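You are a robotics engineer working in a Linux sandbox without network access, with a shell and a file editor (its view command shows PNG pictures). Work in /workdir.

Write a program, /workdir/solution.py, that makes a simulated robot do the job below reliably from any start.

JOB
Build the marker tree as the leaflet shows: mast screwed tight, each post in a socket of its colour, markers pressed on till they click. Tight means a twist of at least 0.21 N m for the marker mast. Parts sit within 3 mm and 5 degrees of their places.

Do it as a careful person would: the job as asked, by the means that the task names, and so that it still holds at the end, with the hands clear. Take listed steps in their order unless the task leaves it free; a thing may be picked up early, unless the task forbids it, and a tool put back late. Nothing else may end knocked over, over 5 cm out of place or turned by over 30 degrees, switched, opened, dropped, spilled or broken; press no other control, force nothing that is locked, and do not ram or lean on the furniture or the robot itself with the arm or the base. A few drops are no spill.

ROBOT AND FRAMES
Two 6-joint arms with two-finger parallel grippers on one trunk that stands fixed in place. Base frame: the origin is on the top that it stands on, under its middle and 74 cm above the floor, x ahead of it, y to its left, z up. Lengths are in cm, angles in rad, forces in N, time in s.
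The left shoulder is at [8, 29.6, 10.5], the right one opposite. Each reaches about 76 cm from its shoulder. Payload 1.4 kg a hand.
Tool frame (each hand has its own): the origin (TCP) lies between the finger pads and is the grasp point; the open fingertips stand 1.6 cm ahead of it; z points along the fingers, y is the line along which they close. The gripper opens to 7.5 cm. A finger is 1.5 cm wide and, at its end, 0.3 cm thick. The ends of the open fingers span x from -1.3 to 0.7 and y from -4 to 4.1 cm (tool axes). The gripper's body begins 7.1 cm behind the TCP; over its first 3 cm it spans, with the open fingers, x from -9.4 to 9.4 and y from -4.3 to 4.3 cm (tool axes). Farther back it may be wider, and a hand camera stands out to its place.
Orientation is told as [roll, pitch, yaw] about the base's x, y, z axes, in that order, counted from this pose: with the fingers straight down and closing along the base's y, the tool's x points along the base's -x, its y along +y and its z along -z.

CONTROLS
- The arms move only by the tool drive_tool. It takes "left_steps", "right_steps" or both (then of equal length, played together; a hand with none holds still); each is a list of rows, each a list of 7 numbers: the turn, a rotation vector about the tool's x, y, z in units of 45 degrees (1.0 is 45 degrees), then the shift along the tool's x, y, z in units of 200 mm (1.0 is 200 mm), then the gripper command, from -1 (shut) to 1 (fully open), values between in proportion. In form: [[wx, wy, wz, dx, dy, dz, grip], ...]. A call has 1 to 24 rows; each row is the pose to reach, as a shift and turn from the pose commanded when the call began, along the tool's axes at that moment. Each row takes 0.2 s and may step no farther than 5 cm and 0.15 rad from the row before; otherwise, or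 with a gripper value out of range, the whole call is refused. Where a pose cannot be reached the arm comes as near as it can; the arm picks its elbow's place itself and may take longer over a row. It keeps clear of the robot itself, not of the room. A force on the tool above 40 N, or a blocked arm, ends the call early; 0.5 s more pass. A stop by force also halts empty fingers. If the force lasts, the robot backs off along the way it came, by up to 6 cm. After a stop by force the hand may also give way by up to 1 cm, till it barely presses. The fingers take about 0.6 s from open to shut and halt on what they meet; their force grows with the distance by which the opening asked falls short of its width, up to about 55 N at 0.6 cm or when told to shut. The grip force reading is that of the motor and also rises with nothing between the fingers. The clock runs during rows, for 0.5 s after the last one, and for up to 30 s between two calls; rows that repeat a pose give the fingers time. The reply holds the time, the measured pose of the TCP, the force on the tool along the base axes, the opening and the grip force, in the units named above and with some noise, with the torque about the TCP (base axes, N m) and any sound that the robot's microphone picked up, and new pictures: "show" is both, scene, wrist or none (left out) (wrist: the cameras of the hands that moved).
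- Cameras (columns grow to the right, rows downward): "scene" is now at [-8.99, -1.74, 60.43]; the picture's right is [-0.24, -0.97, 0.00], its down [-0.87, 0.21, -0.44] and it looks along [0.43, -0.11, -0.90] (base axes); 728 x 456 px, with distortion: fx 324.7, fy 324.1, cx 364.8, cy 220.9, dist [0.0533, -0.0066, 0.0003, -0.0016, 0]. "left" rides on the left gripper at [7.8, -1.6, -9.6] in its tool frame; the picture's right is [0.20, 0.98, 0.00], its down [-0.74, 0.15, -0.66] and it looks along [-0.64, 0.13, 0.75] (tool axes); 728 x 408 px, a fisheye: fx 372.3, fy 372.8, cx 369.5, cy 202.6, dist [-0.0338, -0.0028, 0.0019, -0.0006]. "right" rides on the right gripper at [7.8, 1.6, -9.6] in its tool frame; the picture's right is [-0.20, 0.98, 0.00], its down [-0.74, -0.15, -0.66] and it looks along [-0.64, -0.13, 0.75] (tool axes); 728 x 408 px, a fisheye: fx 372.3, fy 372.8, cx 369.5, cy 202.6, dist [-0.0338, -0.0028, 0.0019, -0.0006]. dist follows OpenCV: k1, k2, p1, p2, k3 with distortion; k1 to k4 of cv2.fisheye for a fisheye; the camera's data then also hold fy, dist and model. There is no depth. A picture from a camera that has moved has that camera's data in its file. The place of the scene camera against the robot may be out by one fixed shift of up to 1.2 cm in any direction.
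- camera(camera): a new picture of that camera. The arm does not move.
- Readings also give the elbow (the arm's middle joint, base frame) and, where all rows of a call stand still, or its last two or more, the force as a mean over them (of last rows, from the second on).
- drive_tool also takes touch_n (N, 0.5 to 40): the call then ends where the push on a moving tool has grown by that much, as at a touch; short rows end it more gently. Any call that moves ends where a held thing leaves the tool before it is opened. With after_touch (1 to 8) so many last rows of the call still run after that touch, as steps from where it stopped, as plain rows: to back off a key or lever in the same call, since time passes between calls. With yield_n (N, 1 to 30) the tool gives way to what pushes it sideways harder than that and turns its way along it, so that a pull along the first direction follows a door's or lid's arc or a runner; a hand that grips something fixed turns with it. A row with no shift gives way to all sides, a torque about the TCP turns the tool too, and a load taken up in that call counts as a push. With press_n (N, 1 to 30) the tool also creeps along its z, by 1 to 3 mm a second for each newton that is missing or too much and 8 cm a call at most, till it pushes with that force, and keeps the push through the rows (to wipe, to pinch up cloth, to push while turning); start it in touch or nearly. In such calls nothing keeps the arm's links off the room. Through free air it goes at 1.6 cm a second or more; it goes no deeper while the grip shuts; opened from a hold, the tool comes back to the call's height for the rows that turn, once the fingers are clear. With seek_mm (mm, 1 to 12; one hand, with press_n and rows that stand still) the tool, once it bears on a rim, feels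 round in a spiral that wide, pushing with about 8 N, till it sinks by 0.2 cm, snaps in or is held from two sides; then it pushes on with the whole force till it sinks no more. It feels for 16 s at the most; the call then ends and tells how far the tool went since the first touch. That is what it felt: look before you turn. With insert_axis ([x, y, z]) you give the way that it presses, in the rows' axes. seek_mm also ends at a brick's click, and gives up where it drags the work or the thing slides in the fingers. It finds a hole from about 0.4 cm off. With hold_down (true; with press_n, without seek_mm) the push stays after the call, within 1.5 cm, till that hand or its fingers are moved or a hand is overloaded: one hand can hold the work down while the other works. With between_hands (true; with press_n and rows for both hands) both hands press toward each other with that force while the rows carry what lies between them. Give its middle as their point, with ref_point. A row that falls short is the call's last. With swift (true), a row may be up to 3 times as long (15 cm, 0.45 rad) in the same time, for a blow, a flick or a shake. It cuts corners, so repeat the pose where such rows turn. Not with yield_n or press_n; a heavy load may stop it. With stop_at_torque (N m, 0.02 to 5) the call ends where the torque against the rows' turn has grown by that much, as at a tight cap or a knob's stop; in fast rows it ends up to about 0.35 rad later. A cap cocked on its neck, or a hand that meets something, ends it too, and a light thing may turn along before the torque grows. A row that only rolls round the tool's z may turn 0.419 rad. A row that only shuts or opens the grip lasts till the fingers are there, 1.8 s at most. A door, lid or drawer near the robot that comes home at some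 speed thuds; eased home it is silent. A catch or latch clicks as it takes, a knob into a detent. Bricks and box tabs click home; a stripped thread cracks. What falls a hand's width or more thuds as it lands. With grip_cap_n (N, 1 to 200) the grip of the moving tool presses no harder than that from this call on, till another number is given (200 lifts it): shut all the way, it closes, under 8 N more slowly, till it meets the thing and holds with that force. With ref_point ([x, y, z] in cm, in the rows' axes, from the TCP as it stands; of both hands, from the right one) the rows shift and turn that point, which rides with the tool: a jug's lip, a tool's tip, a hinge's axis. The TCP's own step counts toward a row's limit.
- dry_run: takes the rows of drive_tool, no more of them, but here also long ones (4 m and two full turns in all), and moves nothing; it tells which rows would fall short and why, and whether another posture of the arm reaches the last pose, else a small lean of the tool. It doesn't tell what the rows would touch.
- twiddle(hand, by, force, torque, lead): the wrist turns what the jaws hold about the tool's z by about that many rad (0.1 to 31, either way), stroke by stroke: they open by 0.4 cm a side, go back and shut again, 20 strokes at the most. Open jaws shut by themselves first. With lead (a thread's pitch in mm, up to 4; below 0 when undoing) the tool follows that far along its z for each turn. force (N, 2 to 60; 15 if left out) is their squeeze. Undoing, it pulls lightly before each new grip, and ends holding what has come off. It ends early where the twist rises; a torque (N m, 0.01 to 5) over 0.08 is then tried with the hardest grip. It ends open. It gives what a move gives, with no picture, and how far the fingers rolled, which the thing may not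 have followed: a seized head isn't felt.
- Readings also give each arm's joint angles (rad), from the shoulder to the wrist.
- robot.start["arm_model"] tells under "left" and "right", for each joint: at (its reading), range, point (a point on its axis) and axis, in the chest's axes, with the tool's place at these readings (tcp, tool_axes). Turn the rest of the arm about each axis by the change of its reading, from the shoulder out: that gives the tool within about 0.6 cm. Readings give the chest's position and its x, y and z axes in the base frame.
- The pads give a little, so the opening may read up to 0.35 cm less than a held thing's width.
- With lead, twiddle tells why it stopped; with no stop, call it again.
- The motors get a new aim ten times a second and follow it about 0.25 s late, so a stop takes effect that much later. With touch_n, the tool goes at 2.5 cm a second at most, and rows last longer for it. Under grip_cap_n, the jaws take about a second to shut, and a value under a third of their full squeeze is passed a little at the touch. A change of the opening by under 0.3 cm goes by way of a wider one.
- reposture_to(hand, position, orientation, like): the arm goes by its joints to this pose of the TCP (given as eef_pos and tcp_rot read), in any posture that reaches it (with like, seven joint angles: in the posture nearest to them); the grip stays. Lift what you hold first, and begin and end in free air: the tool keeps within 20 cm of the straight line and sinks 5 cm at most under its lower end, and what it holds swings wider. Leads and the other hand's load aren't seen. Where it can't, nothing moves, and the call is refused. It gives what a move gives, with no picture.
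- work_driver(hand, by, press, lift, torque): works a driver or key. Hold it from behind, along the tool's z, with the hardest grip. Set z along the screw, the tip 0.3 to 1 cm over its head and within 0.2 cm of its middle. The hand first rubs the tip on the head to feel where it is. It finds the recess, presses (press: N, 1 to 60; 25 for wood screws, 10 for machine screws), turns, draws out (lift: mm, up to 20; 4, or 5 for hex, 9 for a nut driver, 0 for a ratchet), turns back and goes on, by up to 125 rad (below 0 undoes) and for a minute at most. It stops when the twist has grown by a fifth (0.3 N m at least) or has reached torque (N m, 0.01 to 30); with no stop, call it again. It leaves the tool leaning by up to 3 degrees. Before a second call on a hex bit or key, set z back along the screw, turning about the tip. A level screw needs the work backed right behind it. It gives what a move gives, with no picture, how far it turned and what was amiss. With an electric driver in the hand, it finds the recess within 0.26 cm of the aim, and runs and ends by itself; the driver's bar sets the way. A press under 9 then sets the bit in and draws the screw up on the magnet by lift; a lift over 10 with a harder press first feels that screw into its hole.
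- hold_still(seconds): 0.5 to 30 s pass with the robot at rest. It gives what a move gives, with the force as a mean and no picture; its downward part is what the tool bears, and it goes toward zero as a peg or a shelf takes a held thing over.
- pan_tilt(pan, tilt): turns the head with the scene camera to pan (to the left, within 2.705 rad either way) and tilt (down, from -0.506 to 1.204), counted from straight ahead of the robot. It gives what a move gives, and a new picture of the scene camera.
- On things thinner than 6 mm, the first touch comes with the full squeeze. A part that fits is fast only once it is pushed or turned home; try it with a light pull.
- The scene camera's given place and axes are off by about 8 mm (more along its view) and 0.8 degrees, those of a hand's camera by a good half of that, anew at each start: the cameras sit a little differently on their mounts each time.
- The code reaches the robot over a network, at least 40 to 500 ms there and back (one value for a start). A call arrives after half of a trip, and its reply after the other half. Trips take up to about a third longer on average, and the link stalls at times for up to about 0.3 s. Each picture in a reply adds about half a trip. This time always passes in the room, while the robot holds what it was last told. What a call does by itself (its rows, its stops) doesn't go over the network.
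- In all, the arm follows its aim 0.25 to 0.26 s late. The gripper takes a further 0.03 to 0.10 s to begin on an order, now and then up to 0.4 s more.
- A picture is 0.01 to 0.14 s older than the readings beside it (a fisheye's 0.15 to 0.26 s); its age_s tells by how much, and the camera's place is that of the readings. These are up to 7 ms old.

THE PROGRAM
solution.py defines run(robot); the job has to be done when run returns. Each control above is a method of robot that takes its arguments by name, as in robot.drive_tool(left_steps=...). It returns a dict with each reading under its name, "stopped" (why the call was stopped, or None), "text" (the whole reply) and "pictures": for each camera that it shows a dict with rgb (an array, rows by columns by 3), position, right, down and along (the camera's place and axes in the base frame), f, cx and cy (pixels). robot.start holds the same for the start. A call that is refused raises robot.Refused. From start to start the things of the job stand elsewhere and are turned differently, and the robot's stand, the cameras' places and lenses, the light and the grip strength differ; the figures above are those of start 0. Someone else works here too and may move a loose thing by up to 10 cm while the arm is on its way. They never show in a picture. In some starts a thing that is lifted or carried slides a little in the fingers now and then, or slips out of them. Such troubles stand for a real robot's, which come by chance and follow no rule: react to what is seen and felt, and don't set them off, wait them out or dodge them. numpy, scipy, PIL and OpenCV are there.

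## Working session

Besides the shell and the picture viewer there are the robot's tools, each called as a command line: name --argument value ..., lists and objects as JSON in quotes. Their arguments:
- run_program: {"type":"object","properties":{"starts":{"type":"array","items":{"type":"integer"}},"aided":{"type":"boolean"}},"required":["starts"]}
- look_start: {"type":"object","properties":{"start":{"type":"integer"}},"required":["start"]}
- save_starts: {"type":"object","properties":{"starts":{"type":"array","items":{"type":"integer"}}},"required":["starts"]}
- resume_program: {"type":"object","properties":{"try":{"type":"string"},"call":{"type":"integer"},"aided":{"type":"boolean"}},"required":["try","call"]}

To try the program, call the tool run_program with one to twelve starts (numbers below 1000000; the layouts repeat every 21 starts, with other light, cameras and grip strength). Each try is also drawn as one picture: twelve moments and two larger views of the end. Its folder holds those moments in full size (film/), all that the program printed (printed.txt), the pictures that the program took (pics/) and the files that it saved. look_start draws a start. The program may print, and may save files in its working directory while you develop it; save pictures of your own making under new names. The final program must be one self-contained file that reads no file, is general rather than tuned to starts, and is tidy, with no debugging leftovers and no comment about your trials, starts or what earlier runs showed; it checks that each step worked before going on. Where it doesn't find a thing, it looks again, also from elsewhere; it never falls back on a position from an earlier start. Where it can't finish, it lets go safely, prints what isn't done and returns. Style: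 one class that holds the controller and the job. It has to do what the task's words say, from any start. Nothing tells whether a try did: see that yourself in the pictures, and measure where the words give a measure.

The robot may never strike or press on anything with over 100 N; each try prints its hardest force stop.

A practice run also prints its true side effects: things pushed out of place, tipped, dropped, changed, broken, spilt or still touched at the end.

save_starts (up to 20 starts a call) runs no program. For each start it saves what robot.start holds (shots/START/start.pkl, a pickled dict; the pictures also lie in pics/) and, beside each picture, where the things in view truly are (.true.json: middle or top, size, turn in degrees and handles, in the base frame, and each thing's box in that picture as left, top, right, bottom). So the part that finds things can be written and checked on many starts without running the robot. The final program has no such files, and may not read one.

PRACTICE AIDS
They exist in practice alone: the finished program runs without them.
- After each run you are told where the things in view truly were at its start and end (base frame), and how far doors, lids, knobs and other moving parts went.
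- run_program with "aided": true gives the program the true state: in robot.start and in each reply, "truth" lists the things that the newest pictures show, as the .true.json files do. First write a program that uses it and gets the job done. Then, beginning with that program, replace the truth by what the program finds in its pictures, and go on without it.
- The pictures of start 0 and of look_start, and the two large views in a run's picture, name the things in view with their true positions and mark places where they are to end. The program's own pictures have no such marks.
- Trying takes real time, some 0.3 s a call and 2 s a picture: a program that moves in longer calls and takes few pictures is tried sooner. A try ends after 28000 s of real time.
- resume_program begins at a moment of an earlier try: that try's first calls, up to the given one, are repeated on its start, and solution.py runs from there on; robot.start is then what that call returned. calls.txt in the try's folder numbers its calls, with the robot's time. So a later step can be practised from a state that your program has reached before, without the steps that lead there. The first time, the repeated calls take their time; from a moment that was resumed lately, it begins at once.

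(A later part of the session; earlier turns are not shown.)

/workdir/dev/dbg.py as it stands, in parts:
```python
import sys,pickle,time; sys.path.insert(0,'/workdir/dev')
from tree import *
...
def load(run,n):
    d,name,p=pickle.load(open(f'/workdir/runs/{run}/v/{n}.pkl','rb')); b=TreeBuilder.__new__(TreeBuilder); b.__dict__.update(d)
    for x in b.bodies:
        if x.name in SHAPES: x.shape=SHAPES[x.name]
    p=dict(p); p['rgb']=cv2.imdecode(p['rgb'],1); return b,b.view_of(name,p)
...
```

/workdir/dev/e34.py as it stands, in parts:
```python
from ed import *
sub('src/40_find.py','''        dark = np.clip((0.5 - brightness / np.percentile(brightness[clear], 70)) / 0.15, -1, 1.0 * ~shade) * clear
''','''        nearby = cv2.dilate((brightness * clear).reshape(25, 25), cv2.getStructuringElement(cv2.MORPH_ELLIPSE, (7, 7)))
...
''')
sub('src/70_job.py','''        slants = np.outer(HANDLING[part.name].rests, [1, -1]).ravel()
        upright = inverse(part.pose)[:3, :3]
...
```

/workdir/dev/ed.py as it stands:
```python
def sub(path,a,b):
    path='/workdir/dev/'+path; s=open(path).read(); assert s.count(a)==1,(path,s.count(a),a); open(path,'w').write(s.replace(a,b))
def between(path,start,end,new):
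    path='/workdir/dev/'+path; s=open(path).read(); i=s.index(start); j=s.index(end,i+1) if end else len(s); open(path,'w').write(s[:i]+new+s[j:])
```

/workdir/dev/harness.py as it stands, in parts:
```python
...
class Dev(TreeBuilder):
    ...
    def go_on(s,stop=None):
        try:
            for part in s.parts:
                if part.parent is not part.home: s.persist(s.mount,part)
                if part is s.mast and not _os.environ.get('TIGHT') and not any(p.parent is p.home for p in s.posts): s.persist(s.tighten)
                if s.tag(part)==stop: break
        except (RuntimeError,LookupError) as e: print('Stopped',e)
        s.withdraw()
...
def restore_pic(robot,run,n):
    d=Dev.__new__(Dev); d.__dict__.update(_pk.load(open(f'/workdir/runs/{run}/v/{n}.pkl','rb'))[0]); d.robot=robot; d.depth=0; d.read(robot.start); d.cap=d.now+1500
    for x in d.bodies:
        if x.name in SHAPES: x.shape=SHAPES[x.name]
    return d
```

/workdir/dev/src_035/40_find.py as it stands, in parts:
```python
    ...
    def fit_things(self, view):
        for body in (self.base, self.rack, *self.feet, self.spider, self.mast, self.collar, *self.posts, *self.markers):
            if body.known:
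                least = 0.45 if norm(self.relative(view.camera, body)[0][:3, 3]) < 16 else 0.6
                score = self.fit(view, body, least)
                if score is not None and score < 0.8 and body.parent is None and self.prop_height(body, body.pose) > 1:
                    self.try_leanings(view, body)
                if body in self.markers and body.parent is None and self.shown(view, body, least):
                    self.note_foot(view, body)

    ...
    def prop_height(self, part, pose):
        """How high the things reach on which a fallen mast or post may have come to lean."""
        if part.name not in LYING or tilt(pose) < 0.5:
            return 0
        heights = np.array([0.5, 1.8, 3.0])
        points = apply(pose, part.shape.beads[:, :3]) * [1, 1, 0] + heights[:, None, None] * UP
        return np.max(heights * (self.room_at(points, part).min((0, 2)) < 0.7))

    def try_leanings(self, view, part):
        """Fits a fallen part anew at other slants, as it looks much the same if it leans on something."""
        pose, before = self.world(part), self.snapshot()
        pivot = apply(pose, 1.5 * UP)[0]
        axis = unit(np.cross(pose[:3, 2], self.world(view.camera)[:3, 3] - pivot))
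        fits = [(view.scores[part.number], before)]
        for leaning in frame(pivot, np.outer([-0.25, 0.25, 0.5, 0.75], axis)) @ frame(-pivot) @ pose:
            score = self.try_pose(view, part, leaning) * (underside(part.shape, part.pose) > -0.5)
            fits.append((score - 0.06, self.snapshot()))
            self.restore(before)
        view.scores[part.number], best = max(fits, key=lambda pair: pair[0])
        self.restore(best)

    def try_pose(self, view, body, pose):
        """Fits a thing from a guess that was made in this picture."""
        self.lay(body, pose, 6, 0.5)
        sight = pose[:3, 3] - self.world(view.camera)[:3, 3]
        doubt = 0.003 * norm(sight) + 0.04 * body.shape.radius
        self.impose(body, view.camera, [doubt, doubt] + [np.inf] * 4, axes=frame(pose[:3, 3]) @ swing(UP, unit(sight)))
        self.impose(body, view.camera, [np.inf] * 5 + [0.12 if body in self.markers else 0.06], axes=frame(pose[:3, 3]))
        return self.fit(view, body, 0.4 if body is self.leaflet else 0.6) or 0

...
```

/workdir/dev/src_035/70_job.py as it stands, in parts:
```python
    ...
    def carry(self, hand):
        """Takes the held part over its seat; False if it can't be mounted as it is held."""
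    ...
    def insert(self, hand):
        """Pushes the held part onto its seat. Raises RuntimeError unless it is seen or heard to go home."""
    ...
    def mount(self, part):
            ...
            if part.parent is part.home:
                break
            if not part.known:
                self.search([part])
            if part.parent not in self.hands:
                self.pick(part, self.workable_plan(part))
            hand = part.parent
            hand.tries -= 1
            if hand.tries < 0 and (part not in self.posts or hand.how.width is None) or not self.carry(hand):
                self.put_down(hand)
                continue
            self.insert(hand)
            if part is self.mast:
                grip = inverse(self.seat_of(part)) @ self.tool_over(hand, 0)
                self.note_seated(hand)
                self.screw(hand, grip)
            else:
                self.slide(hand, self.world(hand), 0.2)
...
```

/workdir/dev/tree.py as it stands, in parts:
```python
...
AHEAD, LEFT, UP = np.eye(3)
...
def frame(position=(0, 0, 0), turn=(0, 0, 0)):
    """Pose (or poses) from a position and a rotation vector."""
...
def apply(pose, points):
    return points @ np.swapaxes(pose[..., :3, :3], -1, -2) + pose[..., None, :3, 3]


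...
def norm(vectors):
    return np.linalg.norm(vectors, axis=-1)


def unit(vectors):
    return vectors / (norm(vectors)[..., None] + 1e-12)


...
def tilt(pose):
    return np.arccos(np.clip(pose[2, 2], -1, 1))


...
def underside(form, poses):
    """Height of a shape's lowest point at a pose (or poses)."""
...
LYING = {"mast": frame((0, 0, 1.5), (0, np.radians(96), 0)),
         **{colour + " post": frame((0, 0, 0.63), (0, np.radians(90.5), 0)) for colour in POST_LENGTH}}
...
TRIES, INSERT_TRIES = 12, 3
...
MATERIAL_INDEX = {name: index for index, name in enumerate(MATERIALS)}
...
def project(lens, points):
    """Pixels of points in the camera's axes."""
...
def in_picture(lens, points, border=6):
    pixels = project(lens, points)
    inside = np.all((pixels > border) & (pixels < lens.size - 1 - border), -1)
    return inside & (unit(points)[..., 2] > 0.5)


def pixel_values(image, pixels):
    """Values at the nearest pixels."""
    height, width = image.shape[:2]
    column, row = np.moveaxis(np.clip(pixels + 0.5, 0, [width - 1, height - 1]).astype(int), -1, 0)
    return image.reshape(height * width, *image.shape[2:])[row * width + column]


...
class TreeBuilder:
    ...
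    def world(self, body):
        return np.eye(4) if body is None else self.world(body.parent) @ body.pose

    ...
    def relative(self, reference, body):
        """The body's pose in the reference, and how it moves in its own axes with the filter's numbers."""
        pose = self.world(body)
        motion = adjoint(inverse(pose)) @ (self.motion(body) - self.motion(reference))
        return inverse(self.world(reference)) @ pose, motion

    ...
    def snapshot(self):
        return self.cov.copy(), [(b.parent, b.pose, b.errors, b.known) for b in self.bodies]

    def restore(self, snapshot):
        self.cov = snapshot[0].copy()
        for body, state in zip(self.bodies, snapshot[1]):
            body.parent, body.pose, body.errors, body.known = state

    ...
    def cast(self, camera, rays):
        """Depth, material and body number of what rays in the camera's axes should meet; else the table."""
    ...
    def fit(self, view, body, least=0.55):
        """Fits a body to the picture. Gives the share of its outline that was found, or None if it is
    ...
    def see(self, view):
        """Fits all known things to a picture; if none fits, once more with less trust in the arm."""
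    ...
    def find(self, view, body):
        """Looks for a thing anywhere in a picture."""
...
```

```bash
cd /workdir/dev; cat > /tmp/e.py <<'EOF'
import sys; sys.path.insert(0,'/workdir/dev')
from ed import *
sub('src/40_find.py','''                if score is not None and score < 0.8 and body.parent is None and self.prop_height(body, body.pose) > 1:
                    self.try_leanings(view, body)
''','''                if score is not None and body.parent is None and body.name in LYING and tilt(body.pose) > 0.5:
                    self.try_other_rests(view, body)
''')
between('src/40_find.py','    def try_leanings(self','    def try_pose(self','''    def try_other_rests(self, view, part):
        """Fits a fallen part anew in the poses that look much the same: end for end, or leaning on something."""
        pose, before = self.world(part), self.snapshot()
        pivot, sleeve = apply(pose, np.outer([1.5, 2.5], UP))
        others = [frame(sleeve, np.pi * UP) @ frame(-sleeve) @ pose] * (part in self.posts)
        if view.scores[part.number] < 0.8 and self.prop_height(part, pose) > 1:
            axis = unit(np.cross(pose[:3, 2], self.world(view.camera)[:3, 3] - pivot))
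            others += list(frame(pivot, np.outer([-0.25, 0.25, 0.5, 0.75], axis)) @ frame(-pivot) @ pose)
        fits = [(view.scores[part.number], before)]
        for other in others:
            score = self.try_pose(view, part, other) * (underside(part.shape, part.pose) > -0.5)
            fits.append((score - 0.06, self.snapshot()))
            self.restore(before)
        view.scores[part.number], best = max(fits, key=lambda pair: pair[0])
        self.restore(best)

''')
sub('src/70_job.py','''            if hand.tries < 0 and (part not in self.posts or hand.how.width is None) or not self.carry(hand):
''','''            spare_tries = INSERT_TRIES if part in self.posts and hand.how.width else 0
            if hand.tries + spare_tries < 0 or not self.carry(hand):
''')
EOF
python /tmp/e.py; ./mk.sh; cat > t45.py <<'EOF'
from dbg import *
import glob,re
for run in sys.argv[1:]:
    for n in range(1,400):
        try: d,name,p=pickle.load(open(f'/workdir/runs/{run}/v/{n}.pkl','rb'))
        except FileNotFoundError: break
        L=[x for x in d['posts'] if x.known and x.parent is None and tilt(x.pose)>.5]
        if not L: continue
        b,v=load(run,n)
        for x in b.posts:
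            if not(x.known and x.parent is None and tilt(x.pose)>.5): continue
            hand=v.camera.parent
            if hand in b.hands: b.fit(v,hand.fingers,.7)
            for y in (b.base,b.rack): b.fit(v,y,.6)
            a0=x.pose[:3,2].copy(); s0=b.fit(v,x,.45)
            if s0 is None: continue
            pose=x.pose; sl=apply(pose,2.5*UP)[0]; S=b.snapshot()
            s1=b.try_pose(v,x,frame(sl,np.pi*UP)@frame(-sl)@pose); b.restore(S); s2=b.try_pose(v,x,pose); b.restore(S); v.scores[x.number]=s0
            b.try_other_rests(v,x)
            print(run,n,name,x.name,f'dist {norm(b.relative(v.camera,x)[0][:3,3]):.0f} own {s0:.2f} refit {s2:.2f} flipped {s1:.2f} ->',f'{v.scores[x.number]:.2f}','FLIP'*bool(x.pose[:3,2]@a0<0))
EOF
OMP_NUM_THREADS=1 python t45.py 036_start86 036_start91 036_start93 036_start96 036_start97
```

```text
036_start86 78 right red post dist 19 own 0.52 refit 0.50 flipped 0.51 -> 0.52 
036_start86 79 right red post dist 12 own 0.57 refit 0.49 flipped 0.69 -> 0.61 FLIP
036_start86 81 right red post dist 14 own 0.48 refit 0.50 flipped 0.62 -> 0.57 FLIP
036_start86 82 right red post dist 15 own 0.53 refit 0.53 flipped 0.66 -> 0.64 FLIP
036_start86 83 right red post dist 17 own 0.69 refit 0.59 flipped 0.68 -> 0.69 
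036_start93 87 right blue post dist 15 own 0.78 refit 0.79 flipped 0.42 -> 0.78 
036_start93 88 right blue post dist 12 own 0.67 refit 0.63 flipped 0.33 -> 0.67 
036_start93 90 right blue post dist 13 own 0.80 refit 0.79 flipped 0.41 -> 0.80 
036_start93 91 right blue post dist 18 own 0.85 refit 0.85 flipped 0.41 -> 0.85 
036_start93 92 right blue post dist 14 own 0.64 refit 0.71 flipped 0.27 -> 0.64 
036_start96 91 right blue post dist 19 own 0.79 refit 0.79 flipped 0.47 -> 0.79 
036_start96 92 right blue post dist 15 own 0.70 refit 0.63 flipped 0.49 -> 0.70 
036_start96 95 left blue post dist 18 own 0.72 refit 0.75 flipped 0.37 -> 0.72 
036_start96 96 left blue post dist 15 own 0.73 refit 0.71 flipped 0.31 -> 0.73 
036_start96 97 left blue post dist 20 own 0.10 refit 0.86 flipped 0.22 -> 0.15 FLIP
036_start96 98 left blue post dist 18 own 0.92 refit 0.92 flipped 0.63 -> 0.92 
036_start96 99 left blue post dist 14 own 0.88 refit 0.90 flipped 0.59 -> 0.88 
036_start96 101 left blue post dist 16 own 0.86 refit 0.87 flipped 0.54 -> 0.86 
036_start96 102 left blue post dist 19 own 0.88 refit 0.88 flipped 0.40 -> 0.88 
036_start96 103 left blue post dist 15 own 0.70 refit 0.73 flipped 0.31 -> 0.70 
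036_start97 73 right yellow post dist 17 own 0.90 refit 0.91 flipped 0.41 -> 0.90 
036_start97 74 right yellow post dist 14 own 0.79 refit 0.80 flipped 0.51 -> 0.79 
036_start97 76 right yellow post dist 16 own 0.83 refit 0.83 flipped 0.41 -> 0.83 
036_start97 77 right yellow post dist 19 own 0.70 refit 0.75 flipped 0.42 -> 0.70 
036_start97 78 right yellow post dist 16 own 0.44 refit 0.64 flipped 0.44 -> 0.44 
```

```bash
cd /workdir/dev; cat > t45.py <<'EOF'
from dbg import *
def ends(b,v,x):
    pts=apply(b.relative(v.camera,x)[0],np.outer([[.4,.6,.8,1.0],[3.85,4.0,4.15,4.3]],UP)); depth,mat,own=b.cast(v.camera,unit(pts))
    want=np.repeat([MATERIAL_INDEX['steel'],MATERIAL_INDEX['black']],4)
    ok=(own==x.number)&(mat==want)&in_picture(v.lens,pts)
    br=pixel_values(v.image,project(v.lens,pts)).mean(1)
    return np.where(ok,br,-1).astype(int)
import glob
for run in sys.argv[1:]:
    for n in range(1,400):
        try: d,name,p=pickle.load(open(f'/workdir/runs/{run}/v/{n}.pkl','rb'))
        except FileNotFoundError: break
        L=[x for x in d['posts'] if x.known and x.parent is None and tilt(x.pose)>.5 or not x.known and x.fallen]
        if not L: continue
        b,v=load(run,n); b.try_other_rests=lambda *a:None; b.see(v)
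        for x in b.posts:
            if not x.known and x.fallen: b.find(v,x)
            if not(x.known and x.parent is None and tilt(x.pose)>.5) or x.number not in v.scores: continue
            s0=v.scores[x.number]; e0=ends(b,v,x)
            pose=x.pose; sl=apply(pose,2.5*UP)[0]; S=b.snapshot()
            s1=b.try_pose(v,x,frame(sl,np.pi*UP)@frame(-sl)@pose); e1=ends(b,v,x); b.restore(S)
            print(run[4:],n,name,x.name,f'dist {norm(b.relative(v.camera,x)[0][:3,3]):.0f} own {s0:.2f}',e0,f'flipped {s1:.2f}',e1)
EOF
OMP_NUM_THREADS=1 python t45.py 036_start86 036_start91 036_start93 036_start96 036_start97 $(cd ../runs; ls -d 02[3-9]_* 03[0-4]_* | tr '\n' ' ') 2>&1 | cut -c1-200 | head -90
```

```text
start86 77 scene red post dist 87 own 0.85 [55 55 52 51 39 39 34 32] flipped 0.79 [55 32 34 34 56 51 51 52]
start86 78 right red post dist 19 own 0.58 [51 62 58 -1 70 64 47 -1] flipped 0.70 [174  91  87  91  -1  -1  -1  52]
start86 79 right red post dist 16 own 0.52 [48 -1 -1 -1 77 77 -1 -1] flipped 0.68 [163 138  82  80  -1  -1  -1  -1]
start86 81 right red post dist 17 own 0.50 [63 61 -1 -1 54 56 57 -1] flipped 0.59 [60 58 58 56 -1 -1 -1 59]
start86 82 right red post dist 20 own 0.56 [-1 -1 -1 -1 -1 -1 -1 -1] flipped 0.56 [60 62 65 69 -1 -1 -1 -1]
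start86 83 right red post dist 16 own 0.61 [-1 -1 -1 -1 -1 -1 -1 -1] flipped 0.63 [47 57 72 66 -1 -1 -1 -1]
start93 86 scene blue post dist 81 own 0.86 [103  97  97  93  -1  -1  57  41] flipped 0.36 [53 41 57 -1 93 93 97 97]
start93 87 right blue post dist 15 own 0.78 [108  91  93  96  -1  -1  36  29] flipped 0.42 [32 29 29 -1 95 94 92 91]
start93 88 right blue post dist 12 own 0.67 [169  77  74  70  -1  -1  -1  40] flipped 0.37 [30 37 35 -1 70 74 75 79]
start93 90 right blue post dist 13 own 0.79 [165 134 111 120  -1  -1  46  51] flipped 0.41 [ 29  32  33  -1 114 116 106 118]
start93 91 right blue post dist 18 own 0.85 [148 148 148 148 106 136 148 148] flipped 0.41 [136 134 148 136 148 148 147 148]
start93 92 right blue post dist 14 own 0.65 [163 163 163 162 100  84  70  86] flipped 0.34 [ 84 100  98  88 162 162 162 163]
start96 90 scene blue post dist 83 own 0.84 [178 200 191 105  41  50  50  44] flipped 0.71 [ 49  49  90  99 187 170 170 191]
start96 91 right blue post dist 19 own 0.78 [-1 -1 -1 -1 37 39 39 35] flipped 0.48 [50 47 43 43 -1 -1 -1 -1]
start96 92 right blue post dist 15 own 0.70 [-1 -1 -1 -1 39 36 39 39] flipped 0.49 [53 50 43 42 -1 -1 -1 -1]
start96 94 scene blue post dist 82 own 0.78 [129 108  89  85  35  41  40  40] flipped 0.33 [45 51 40 41 83 85 89 89]
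start96 95 left blue post dist 18 own 0.74 [191 192 196 176  58  45  45  43] flipped 0.34 [ 54  65  52  60 215 201 208 226]
start96 96 left blue post dist 15 own 0.73 [107  91  81  73  26  16  12  12] flipped 0.31 [ 19  15  12  15  96  88 100 115]
start96 97 left blue post dist 17 own 0.07 [61 65 69 68 -1 -1 -1 50] flipped 0.23 [72 63 -1 -1 64 62 62 60]
start96 98 left blue post dist 18 own 0.92 [ -1  -1  -1  -1  93  89 106 103] flipped 0.59 [ 95 137 101 139  -1  -1  -1  -1]
start96 99 left blue post dist 14 own 0.88 [-1 -1 -1 -1 84 73 76 68] flipped 0.59 [159 151 111 102  -1  -1  -1  -1]
start96 101 left blue post dist 16 own 0.86 [ -1  -1  -1  -1 125 116 127 117] flipped 0.54 [119 136 109 104  -1  -1  -1  -1]
start96 102 left blue post dist 19 own 0.87 [187 191 189 188 102 108 135 107] flipped 0.38 [133  94 125 108 192 188 189 186]
start96 103 left blue post dist 15 own 0.74 [190 189 190 188 114 111  94 106] flipped 0.30 [ 73 107  98 111 189 188 190 188]
start97 72 right yellow post dist 33 own 0.92 [120 141 129 113  46  55  47  50] flipped 0.63 [ 50  47  55  45  -1 131 122 122]
start97 73 right yellow post dist 17 own 0.89 [105 112 107 120  63  64  61  70] flipped 0.39 [ 91  71  58  64 109 121 107 108]
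start97 74 right yellow post dist 14 own 0.79 [67 69 68 69 37 42 46 48] flipped 0.50 [40 38 38 41 71 68 70 68]
start97 76 right yellow post dist 16 own 0.83 [122  94 100 105  57  49  67  53] flipped 0.41 [ 51  61  67  49 101  99 108 108]
start97 77 right yellow post dist 19 own 0.68 [-1 -1 -1 -1 32 32 31 32] flipped 0.45 [32 34 31 32 -1 -1 -1 -1]
start97 78 right yellow post dist 16 own 0.44 [-1 -1 -1 -1 43 43 44 44] flipped 0.40 [42 44 44 43 -1 -1 -1 -1]
start12 84 scene blue post dist 72 own 0.99 [147 131 103  87  63  60  60  71] flipped 0.51 [ 54  54  71  60  87  87 103 131]
start12 85 left blue post dist 21 own 0.73 [-1 -1 -1 -1 38 37 39 38] flipped 0.51 [37 39 38 40 -1 -1 -1 -1]
start12 86 left blue post dist 17 own 0.62 [-1 -1 -1 -1 60 60 61 62] flipped 0.58 [52 50 51 51 -1 -1 -1 -1]
start12 88 left blue post dist 19 own 0.59 [-1 -1 -1 -1 63 66 66 66] flipped 0.51 [66 65 66 66 -1 -1 -1 -1]
start12 89 left blue post dist 18 own 0.88 [156 156 156 156 106  98 124 107] flipped 0.35 [120  97 128  98 156 156 156 155]
start12 90 left blue post dist 14 own 0.66 [135 136 136 136  93  91  86  88] flipped 0.24 [ 76  78  82  91 136 136 136 136]
start12 163 right blue post dist 18 own 0.82 [192 188 191 191 151 158 122 133] flipped 0.42 [120 128 122 158 187 191 191 192]
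start12 164 right blue post dist 14 own 0.74 [205 204 205 205  73  69  95  68] flipped 0.41 [ 74  82  78  69 207 205 204 206]
start12 214 right blue post dist 16 own 0.85 [164 162 164 162  83  76  67  68] flipped 0.43 [ 67  68  68  76 164 162 164 164]
start30 81 right blue post dist 31 own 0.95 [-1 -1 -1 -1 30 30 30 33] flipped 0.43 [25 23 31 26 -1 -1 -1 -1]
start30 82 right blue post dist 31 own 0.93 [-1 -1 -1 -1 30 31 31 31] flipped 0.39 [25 25 28 28 -1 -1 -1 -1]
start30 83 right blue post dist 31 own 0.91 [-1 -1 -1 -1 31 28 27 29] flipped 0.47 [26 24 26 25 -1 -1 -1 -1]
start30 84 right blue post dist 31 own 0.94 [-1 -1 -1 -1 28 30 30 28] flipped 0.44 [27 23 24 28 -1 -1 -1 -1]
start30 85 right blue post dist 31 own 0.93 [-1 -1 -1 -1 27 27 30 28] flipped 0.45 [23 21 23 24 -1 -1 -1 -1]
start30 86 right blue post dist 31 own 0.90 [-1 -1 -1 -1 27 31 33 28] flipped 0.45 [27 22 28 30 -1 -1 -1 -1]
start30 87 right blue post dist 31 own 0.92 [-1 -1 -1 -1 26 26 28 29] flipped 0.48 [24 22 25 25 -1 -1 -1 -1]
start30 88 right blue post dist 31 own 0.91 [-1 -1 -1 -1 30 28 30 27] flipped 0.48 [29 25 27 28 -1 -1 -1 -1]
start30 89 right blue post dist 31 own 0.92 [-1 -1 -1 -1 28 28 29 27] flipped 0.44 [24 26 24 28 -1 -1 -1 -1]
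start30 90 right blue post dist 31 own 0.95 [-1 -1 -1 -1 27 29 28 27] flipped 0.45 [26 25 24 28 -1 -1 -1 -1]
start30 91 right blue post dist 31 own 0.91 [-1 -1 -1 -1 24 28 27 28] flipped 0.32 [26 30 24 24 -1 -1 -1 -1]
start30 92 right blue post dist 31 own 0.94 [-1 -1 -1 -1 24 26 27 25] flipped 0.50 [24 26 24 23 -1 -1 -1 -1]
start30 93 right blue post dist 31 own 0.92 [-1 -1 -1 -1 28 27 29 31] flipped 0.48 [25 28 28 25 -1 -1 -1 -1]
```

```bash
cd /workdir/dev; cat > /tmp/e.py <<'EOF'
import sys; sys.path.insert(0,'/workdir/dev')
from ed import *
sub('src/40_find.py','''                if score is not None and body.parent is None and body.name in LYING and tilt(body.pose) > 0.5:
                    self.try_other_rests(view, body)
''','''                fallen = body.parent is None and body.name in LYING and tilt(body.pose) > 0.5
                if fallen and score is not None and score < 0.8:
                    self.try_other_rests(view, body)
''')
between('src/40_find.py','    def try_other_rests(self','    def try_pose(self','''    def try_other_rests(self, view, part):
        """Fits a fallen part anew, also in poses that look much the same: end for end, or leaning on something."""
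        pose, before = self.world(part), self.snapshot()
        pivot, sleeve = apply(pose, np.outer([1.5, 2.5], UP))
        others = [pose] + [frame(sleeve, np.pi * UP) @ frame(-sleeve) @ pose] * (part in self.posts)
        if self.prop_height(part, pose) > 1:
            axis = unit(np.cross(pose[:3, 2], self.world(view.camera)[:3, 3] - pivot))
            others += list(frame(pivot, np.outer([-0.25, 0.25, 0.5, 0.75], axis)) @ frame(-pivot) @ pose)
        fits = [(view.scores[part.number], before)]
        for other in others:
            score = self.try_pose(view, part, other)
            if score >= 0.6 and underside(part.shape, part.pose) > -0.5:
                fits.append((score - 0.06, self.snapshot()))
            self.restore(before)
        view.scores[part.number], best = max(fits, key=lambda pair: pair[0])
        self.restore(best)

''')
EOF
python /tmp/e.py; cat > x15.py <<'EOF'
def run(robot):
    d=restore_pic(robot,'036_start86',77); d.drop=None; d.ncalls=296
    try: d.go_on('rp24')
    except Exception: _tb.print_exc()
EOF
./mk.sh x15.py; sed -n 292,299p ../runs/036_start86/calls.txt | cut -c1-150; cat x14.py
```

```text
292 750.9 s drive_tool
293 752.0 s drive_tool
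294 753.4 s drive_tool
295 754.6 s drive_tool
296 760.3 s drive_tool
297 761.7 s pan_tilt
298 770.8 s drive_tool
299 776.5 s drive_tool
def run(robot):
    d=restore_pic(robot,'031_start74',108)
    try: d.go_on('sm29')
    except Exception: _tb.print_exc(); d.say(_tb.format_exc())
```

resume_program --try "036_start86" --call 297 --aided true

```text
start 86: the program ran to its end; ended at 1000 s after 97 calls; force stops 0; side effects: none; picture: runs/037_start86/film.png
truly, at the start (base frame, cm): marker spider middle [22.9, -6.6, 1.0], turned -77.0 degrees; clamp collar middle [-5.3, -8.9, 0.5], turned -109.0 degrees; red post middle [42.2, -29.5, 3.5], turned -45.0 degrees; yellow post middle [49.2, -36.5, 4.5], turned -45.0 degrees; red post middle [52.6, -39.9, 3.5], turned -45.0 degrees; blue post middle [45.7, -33.0, 5.6], turned -45.0 degrees; yellow post middle [59.6, -46.8, 4.5], turned -45.0 degrees; marker mast middle [-12.3, -2.9, 5.4], turned -129.0 degrees; small marker middle [28.1, -28.0, 1.0], turned -70.0 degrees; small marker middle [29.4, -35.2, 1.0], turned 130.0 degrees; small marker middle [39.1, -14.7, 1.0], turned 138.0 degrees; small marker middle [49.8, -28.8, 1.0], turned -87.0 degrees; small marker middle [69.2, -30.8, 1.0], turned 34.0 degrees; small marker middle [34.0, -39.1, 1.0], turned -139.0 degrees; large marker middle [15.6, 9.1, 1.5], turned -167.0 degrees; leaflet middle [52.1, 5.5, 13.3], turned -52.0 degrees
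truly, at the end (base frame, cm): marker spider middle [32.0, -22.3, 3.3], turned -45.0 degrees; clamp collar middle [31.4, -21.7, 4.0], turned 11.0 degrees; red post middle [37.3, -27.6, 5.6], turned -82.0 degrees; blue post middle [56.1, -43.4, 5.6], turned -45.0 degrees; yellow post middle [49.2, -36.5, 4.5], turned -45.0 degrees; red post middle [26.4, -17.3, 5.7], turned 5.0 degrees; blue post middle [45.7, -33.0, 5.6], turned -45.0 degrees; yellow post middle [59.6, -46.8, 4.5], turned -45.0 degrees; marker mast middle [31.3, -21.7, 9.8], turned 115.0 degrees; small marker middle [33.6, -51.7, 1.0], turned -110.0 degrees; small marker middle [29.4, -35.2, 1.0], turned 130.0 degrees; small marker middle [39.1, -14.7, 1.0], turned 138.0 degrees; small marker middle [54.8, -29.0, 0.9], turned -35.0 degrees; small marker middle [69.2, -30.8, 1.0], turned 34.0 degrees; small marker middle [34.0, -39.1, 1.0], turned -139.0 degrees; large marker middle [15.6, 9.1, 1.5], turned -167.0 degrees
[322] grasp: the red post lies otherwise than it seemed
end 1000s calls 393 pics 98 hitches 2
```

```bash
cd /workdir/dev; ls ../runs | tail -3; grep -v "slide" ../runs/037_start86/trace.txt | cut -c1-200 | head -90
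```

```text
036_start98
036_start99
037_start86
[296 762s] tighten
[296 762s]   grasp righ mast . [0.05 0.   1.89]
[297 763s]     travel righ [ 0.68 -0.08  2.07  1.19  1.88 -1.67]
[301 777s]     pic 78 right fing:92 base:97 foot:88 spid:95 mast:67 coll:99 sm29:99
[304 783s]     pic 79 right fing:89 base:89 foot:91 spid:94 mast:56 coll:90 sm29:94
[306 788s]   wrench righ [ 0.05 -0.02  1.89] 4.50
[306 788s]     sweep righ [ 0.05 -0.02  1.89] 4.50
[306 788s]       -> (0.20,-4.30) cpu 0.1
[307 790s]     turn 0.00 -0.06 True F [ 0.2 -2.2  0. ] T [-0.1   0.2   0.23] w 2.65 mast z 4.55
[308 791s]     turn -0.06 -0.12 True F [ 0.3 -3.2 -0.5] T [0.13 0.04 0.41] w 2.65 mast z 4.55
[309 792s]     turn -0.12 -0.18 True F [ 2.6 -4.3  0. ] T [0.18 0.03 0.61] w 2.67 mast z 4.55
[310 794s]     turn -0.18 -0.24 True F [-0.1 -2.6 -0.1] T [-0.07  0.21  0.4 ] w 2.68 mast z 4.55
[311 795s]     turn -0.24 -0.30 True F [-2.  -4.5  0.2] T [0.04 0.17 0.54] w 2.7 mast z 4.55
[312 796s]     -> 0.54 cpu 0.1
[312 796s]   let_go righ
[314 799s] CHECKPOINT tight call 314
[314 799s] mount rp21
[314 799s]   search (rp21)
[314 799s]     travel righ [-1.2  -0.14  1.64  1.39  1.57 -0.  ]
[318 814s]     pic 80 scene base:66 rack:98 foot:81 foot:92 spid:95 mast:94 bp22:96 yp23:87 rp24:79 bp25:96 yp26:95 lm20:99 sm27:99 sm28:99 sm29:99 sm30:99 sm31:0 sm32:99
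[318 814s]     found rp21 [ 48.74 -26.78   0.6 ] 0.80 tilt 90
[318 814s]   plan rp21 relay   13.4 right z [ 0.1   0.16 -0.98] x [-0.51 -0.84 -0.19] cpu 0.5
[318 814s]   plan rp21 direct   inf  cpu 0.6
[318 814s]   plan rp21 relay thorough  13.2 right z [ 0.11  0.18 -0.98] x [-0.51 -0.83 -0.21] cpu 1.4
[318 814s]   plan rp21 direct thorough  inf  cpu 1.4
[318 814s]   plan rp21 relay  0.6 26.7 right z [ 0.44  0.27 -0.86] x [-0.36 -0.82 -0.44] cpu 0.5
[318 814s]   plan rp21 relay  1.6 37.4 right z [ 0.42 -0.28 -0.87] x [-0.53 -0.85  0.02] cpu 0.5
[318 814s]   plan rp21 relay  2.6 18.7 right z [ 0.25 -0.09 -0.96] x [-0.51 -0.86 -0.05] cpu 0.5
[318 814s]   plan rp21 relay  3.6 14.5 right z [ 0.06  0.1  -0.99] x [-0.52 -0.85 -0.12] cpu 0.5
[318 814s]   plan rp21 relay  4.6 39.6 right z [-0.05 -0.08 -1.  ] x [-0.52 -0.85  0.09] cpu 0.5
[318 814s]   pick rp21 .
[318 814s]     grasp righ rp21 . [-1.2   0.    3.44]
[319 823s]       travel righ [-0.    0.58  1.32  1.2   1.39 -1.  ]
[322 832s]       pic 81 right fing:91 base:59 rack:80 spid:86 mast:73 coll:99 rp21:79 bp22:74 yp23:90 rp24:88 bp25:90 sm29:93 sm31:0 sm32:78
[322 832s]       RAISE the red post lies otherwise than it seemed
[322 832s] recover
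[322 832s] mount rp21
[322 832s]   plan rp21 relay   31.6 right z [ 0.17 -0.54 -0.83] x [-0.71 -0.65  0.27] cpu 0.5
[322 832s]   plan rp21 direct   inf  cpu 0.5
[322 832s]   plan rp21 relay thorough  31.6 right z [ 0.16 -0.55 -0.82] x [-0.71 -0.64  0.29] cpu 1.3
[322 832s]   plan rp21 direct thorough  inf  cpu 1.4
[322 832s]   plan rp21 relay  0.6 19.4 right z [-0.02 -0.01 -1.  ] x [-0.67 -0.74  0.02] cpu 0.5
[322 832s]   plan rp21 relay  1.6 10.8 right z [ 0.04 -0.34 -0.94] x [-0.67 -0.7   0.23] cpu 0.5
[322 832s]   plan rp21 relay  2.6 15.7 right z [ 0.27 -0.07 -0.96] x [-0.62 -0.78 -0.11] cpu 0.5
[322 832s]   plan rp21 relay  3.6 38.8 right z [ 0.27 -0.44 -0.86] x [-0.68 -0.72  0.15] cpu 0.5
[322 832s]   plan rp21 relay  4.6 inf  cpu 0.5
[322 832s]   pick rp21 .
[322 832s]     grasp righ rp21 . [-1.26  0.34  1.46]
[323 840s]       travel righ [ 0.24  0.79  1.06  1.41  1.92 -0.58]
[325 843s]       pic 82 right fing:90 base:29 rack:77 spid:95 rp21:75 bp22:85 yp23:84 rp24:85 bp25:74 yp26:79 sm29:89 sm31:0 sm32:90
[328 849s]       pic 83 right fing:86 base:11 rack:70 spid:93 rp21:76 bp22:90 yp23:88 rp24:88 bp25:87 yp26:77 sm29:89
[332 856s]     pic 84 right rp21:72 fing:89 base:12 rack:95 spid:91 bp22:92 yp23:90 rp24:85 bp25:88 yp26:82 sm29:89
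[332 856s]       held [ 1.41 -0.02  1.44] [-0.99  0.   -0.12]   E[-0.2 -0.   0.1] t97/97 E[ 0.6 -0.5 -0.1] t0/0
[332 856s]   put_down righ
[332 856s]     plan rp21 direct   5.7 right z [ 0.51 -0.14 -0.85] x [ 0.82 -0.22  0.53] cpu 0.4
[332 856s]     plan rp21 direct   32.3 right z [-0.48  0.4  -0.78] x [ 0.28 -0.78 -0.57] cpu 0.4
[332 856s]     plan rp21 direct   32.5 right z [-0.48  0.4  -0.78] x [ 0.28 -0.78 -0.57] cpu 0.4
[332 856s]     plan rp21 direct   5.2 right z [-0.29  0.51 -0.81] x [-0.41  0.7   0.59] cpu 0.5
[332 856s]     plan rp21 direct   8.8 right z [ 0.29  0.51 -0.81] x [0.4  0.7  0.59] cpu 0.4
[332 856s]     plan rp21 direct   10.9 right z [ 0.   -0.4  -0.92] x [ 0.   -0.92  0.4 ] cpu 0.6
[332 856s]     plan rp21 direct   16.1 right z [ 0.    0.47 -0.88] x [-0.55  0.74  0.39] cpu 0.5
[332 856s]     plan rp21 direct   17.4 right z [-0.33  0.33 -0.88] x [-0.14  0.91  0.39] cpu 0.5
[332 856s]     plan rp21 direct   6.5 right z [ 0.   -0.47 -0.88] x [ 0.   -0.88  0.47] cpu 0.4
[332 856s]     plan rp21 direct   10.5 right z [ 0.35  0.6  -0.72] x [-0.36 -0.62 -0.69] cpu 0.3
[332 856s]     plan rp21 direct   5.6 right z [-0.15 -0.57 -0.81] x [-0.21 -0.78  0.59] cpu 0.4
[332 856s]     plan rp21 direct   5.2 right z [ 0.51  0.29 -0.81] x [0.7  0.41 0.59] cpu 0.4
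[332 856s]     plan rp21 direct   8.2 right z [ 0.   -0.59 -0.81] x [-0.    0.81 -0.59] cpu 0.5
[332 856s]     travel righ [0.81 0.42 1.69 1.06 1.44 1.87]
[336 876s]     let_go righ
[339 879s]     pic 85 right fing:93 foot:85 rp21:67
[339 879s]   plan rp21 relay   5.0 right z [-0.29  0.5  -0.81] x [-0.41  0.7   0.58] cpu 0.3
[339 879s]   plan rp21 direct   5.2 right z [-0.29  0.5  -0.81] x [-0.41  0.7   0.58] cpu 0.5
[339 879s]   pick rp21 .
[339 879s]     grasp righ rp21 . [-1.09  0.    3.56]
[340 881s]       travel righ [0.5  0.42 1.85 0.97 0.95 1.55]
[342 883s]       pic 86 right fing:94 foot:89 rp21:72
[345 889s]       pic 87 right fing:88 foot:91 rp21:71
[349 896s]     pic 88 right rp21:74 fing:80 foot:91
[349 896s]       held [ 2.29 -0.01  2.97] [-0.81  0.   -0.58]   E[-0.1 -0.  -0.1] t90/90 E[ 0.5 -0.6 -0.1] t0/0
[349 896s]   carry righ
[349 896s]     travel righ [-0.04 -0.41  2.52  0.17  1.32 -0.17]
[351 906s]     -> True cpu 0.4
[351 906s]   insert righ
[352 906s]     pic 89 right rp21:75 fing:88 rack:80 spid:88 mast:68 bp22:80 yp23:73 rp24:70 bp25:59 yp26:65 sm27:99 sm31:0 sm32:99
[352 906s]       held [ 2.29 -0.01  2.95] [-0.81  0.   -0.58] off [-0.09 -0.01  3.12] tilt 0.5 sd [0.09 0.02 0.02]  E[-0.1 -0.  -0.1] t1/1 E[ 0.5 -0.6 -0.1] t0/0
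[352 906s]     line_up righ 1.68
[357 920s]       pic 90 right rp21:77 fing:89 rack:77 spid:87 mast:61 coll:99 bp22:79 yp23:68 rp24:65 bp25:64 yp26:64 sm27:99 sm31:7 sm32:99
[357 920s]         held [ 2.28 -0.    2.94] [-0.81  0.   -0.58] off [-0.14  0.13  1.63] tilt 0.2 sd [0.09 0.02 0.02]  E[-0.   0.  -0.1] t0/0 E[ 0.5 -0.6 -0.1] t0/0
[361 931s]       pic 91 right rp21:72 fing:90 rack:83 spid:91 mast:61 coll:99 bp22:79 yp23:72 rp24:64 bp25:65 yp26:65 sm27:99 sm31:0 sm32:99
[361 931s]         held [ 2.28 -0.    2.93] [-0.81  0.   -0.58] off [ 0.07 -0.04  1.74] tilt 0.1 sd [0.09 0.02 0.02]  E[-0.  0.  0.] t0/0 E[ 0.5 -0.6 -0.1] t0/0
```

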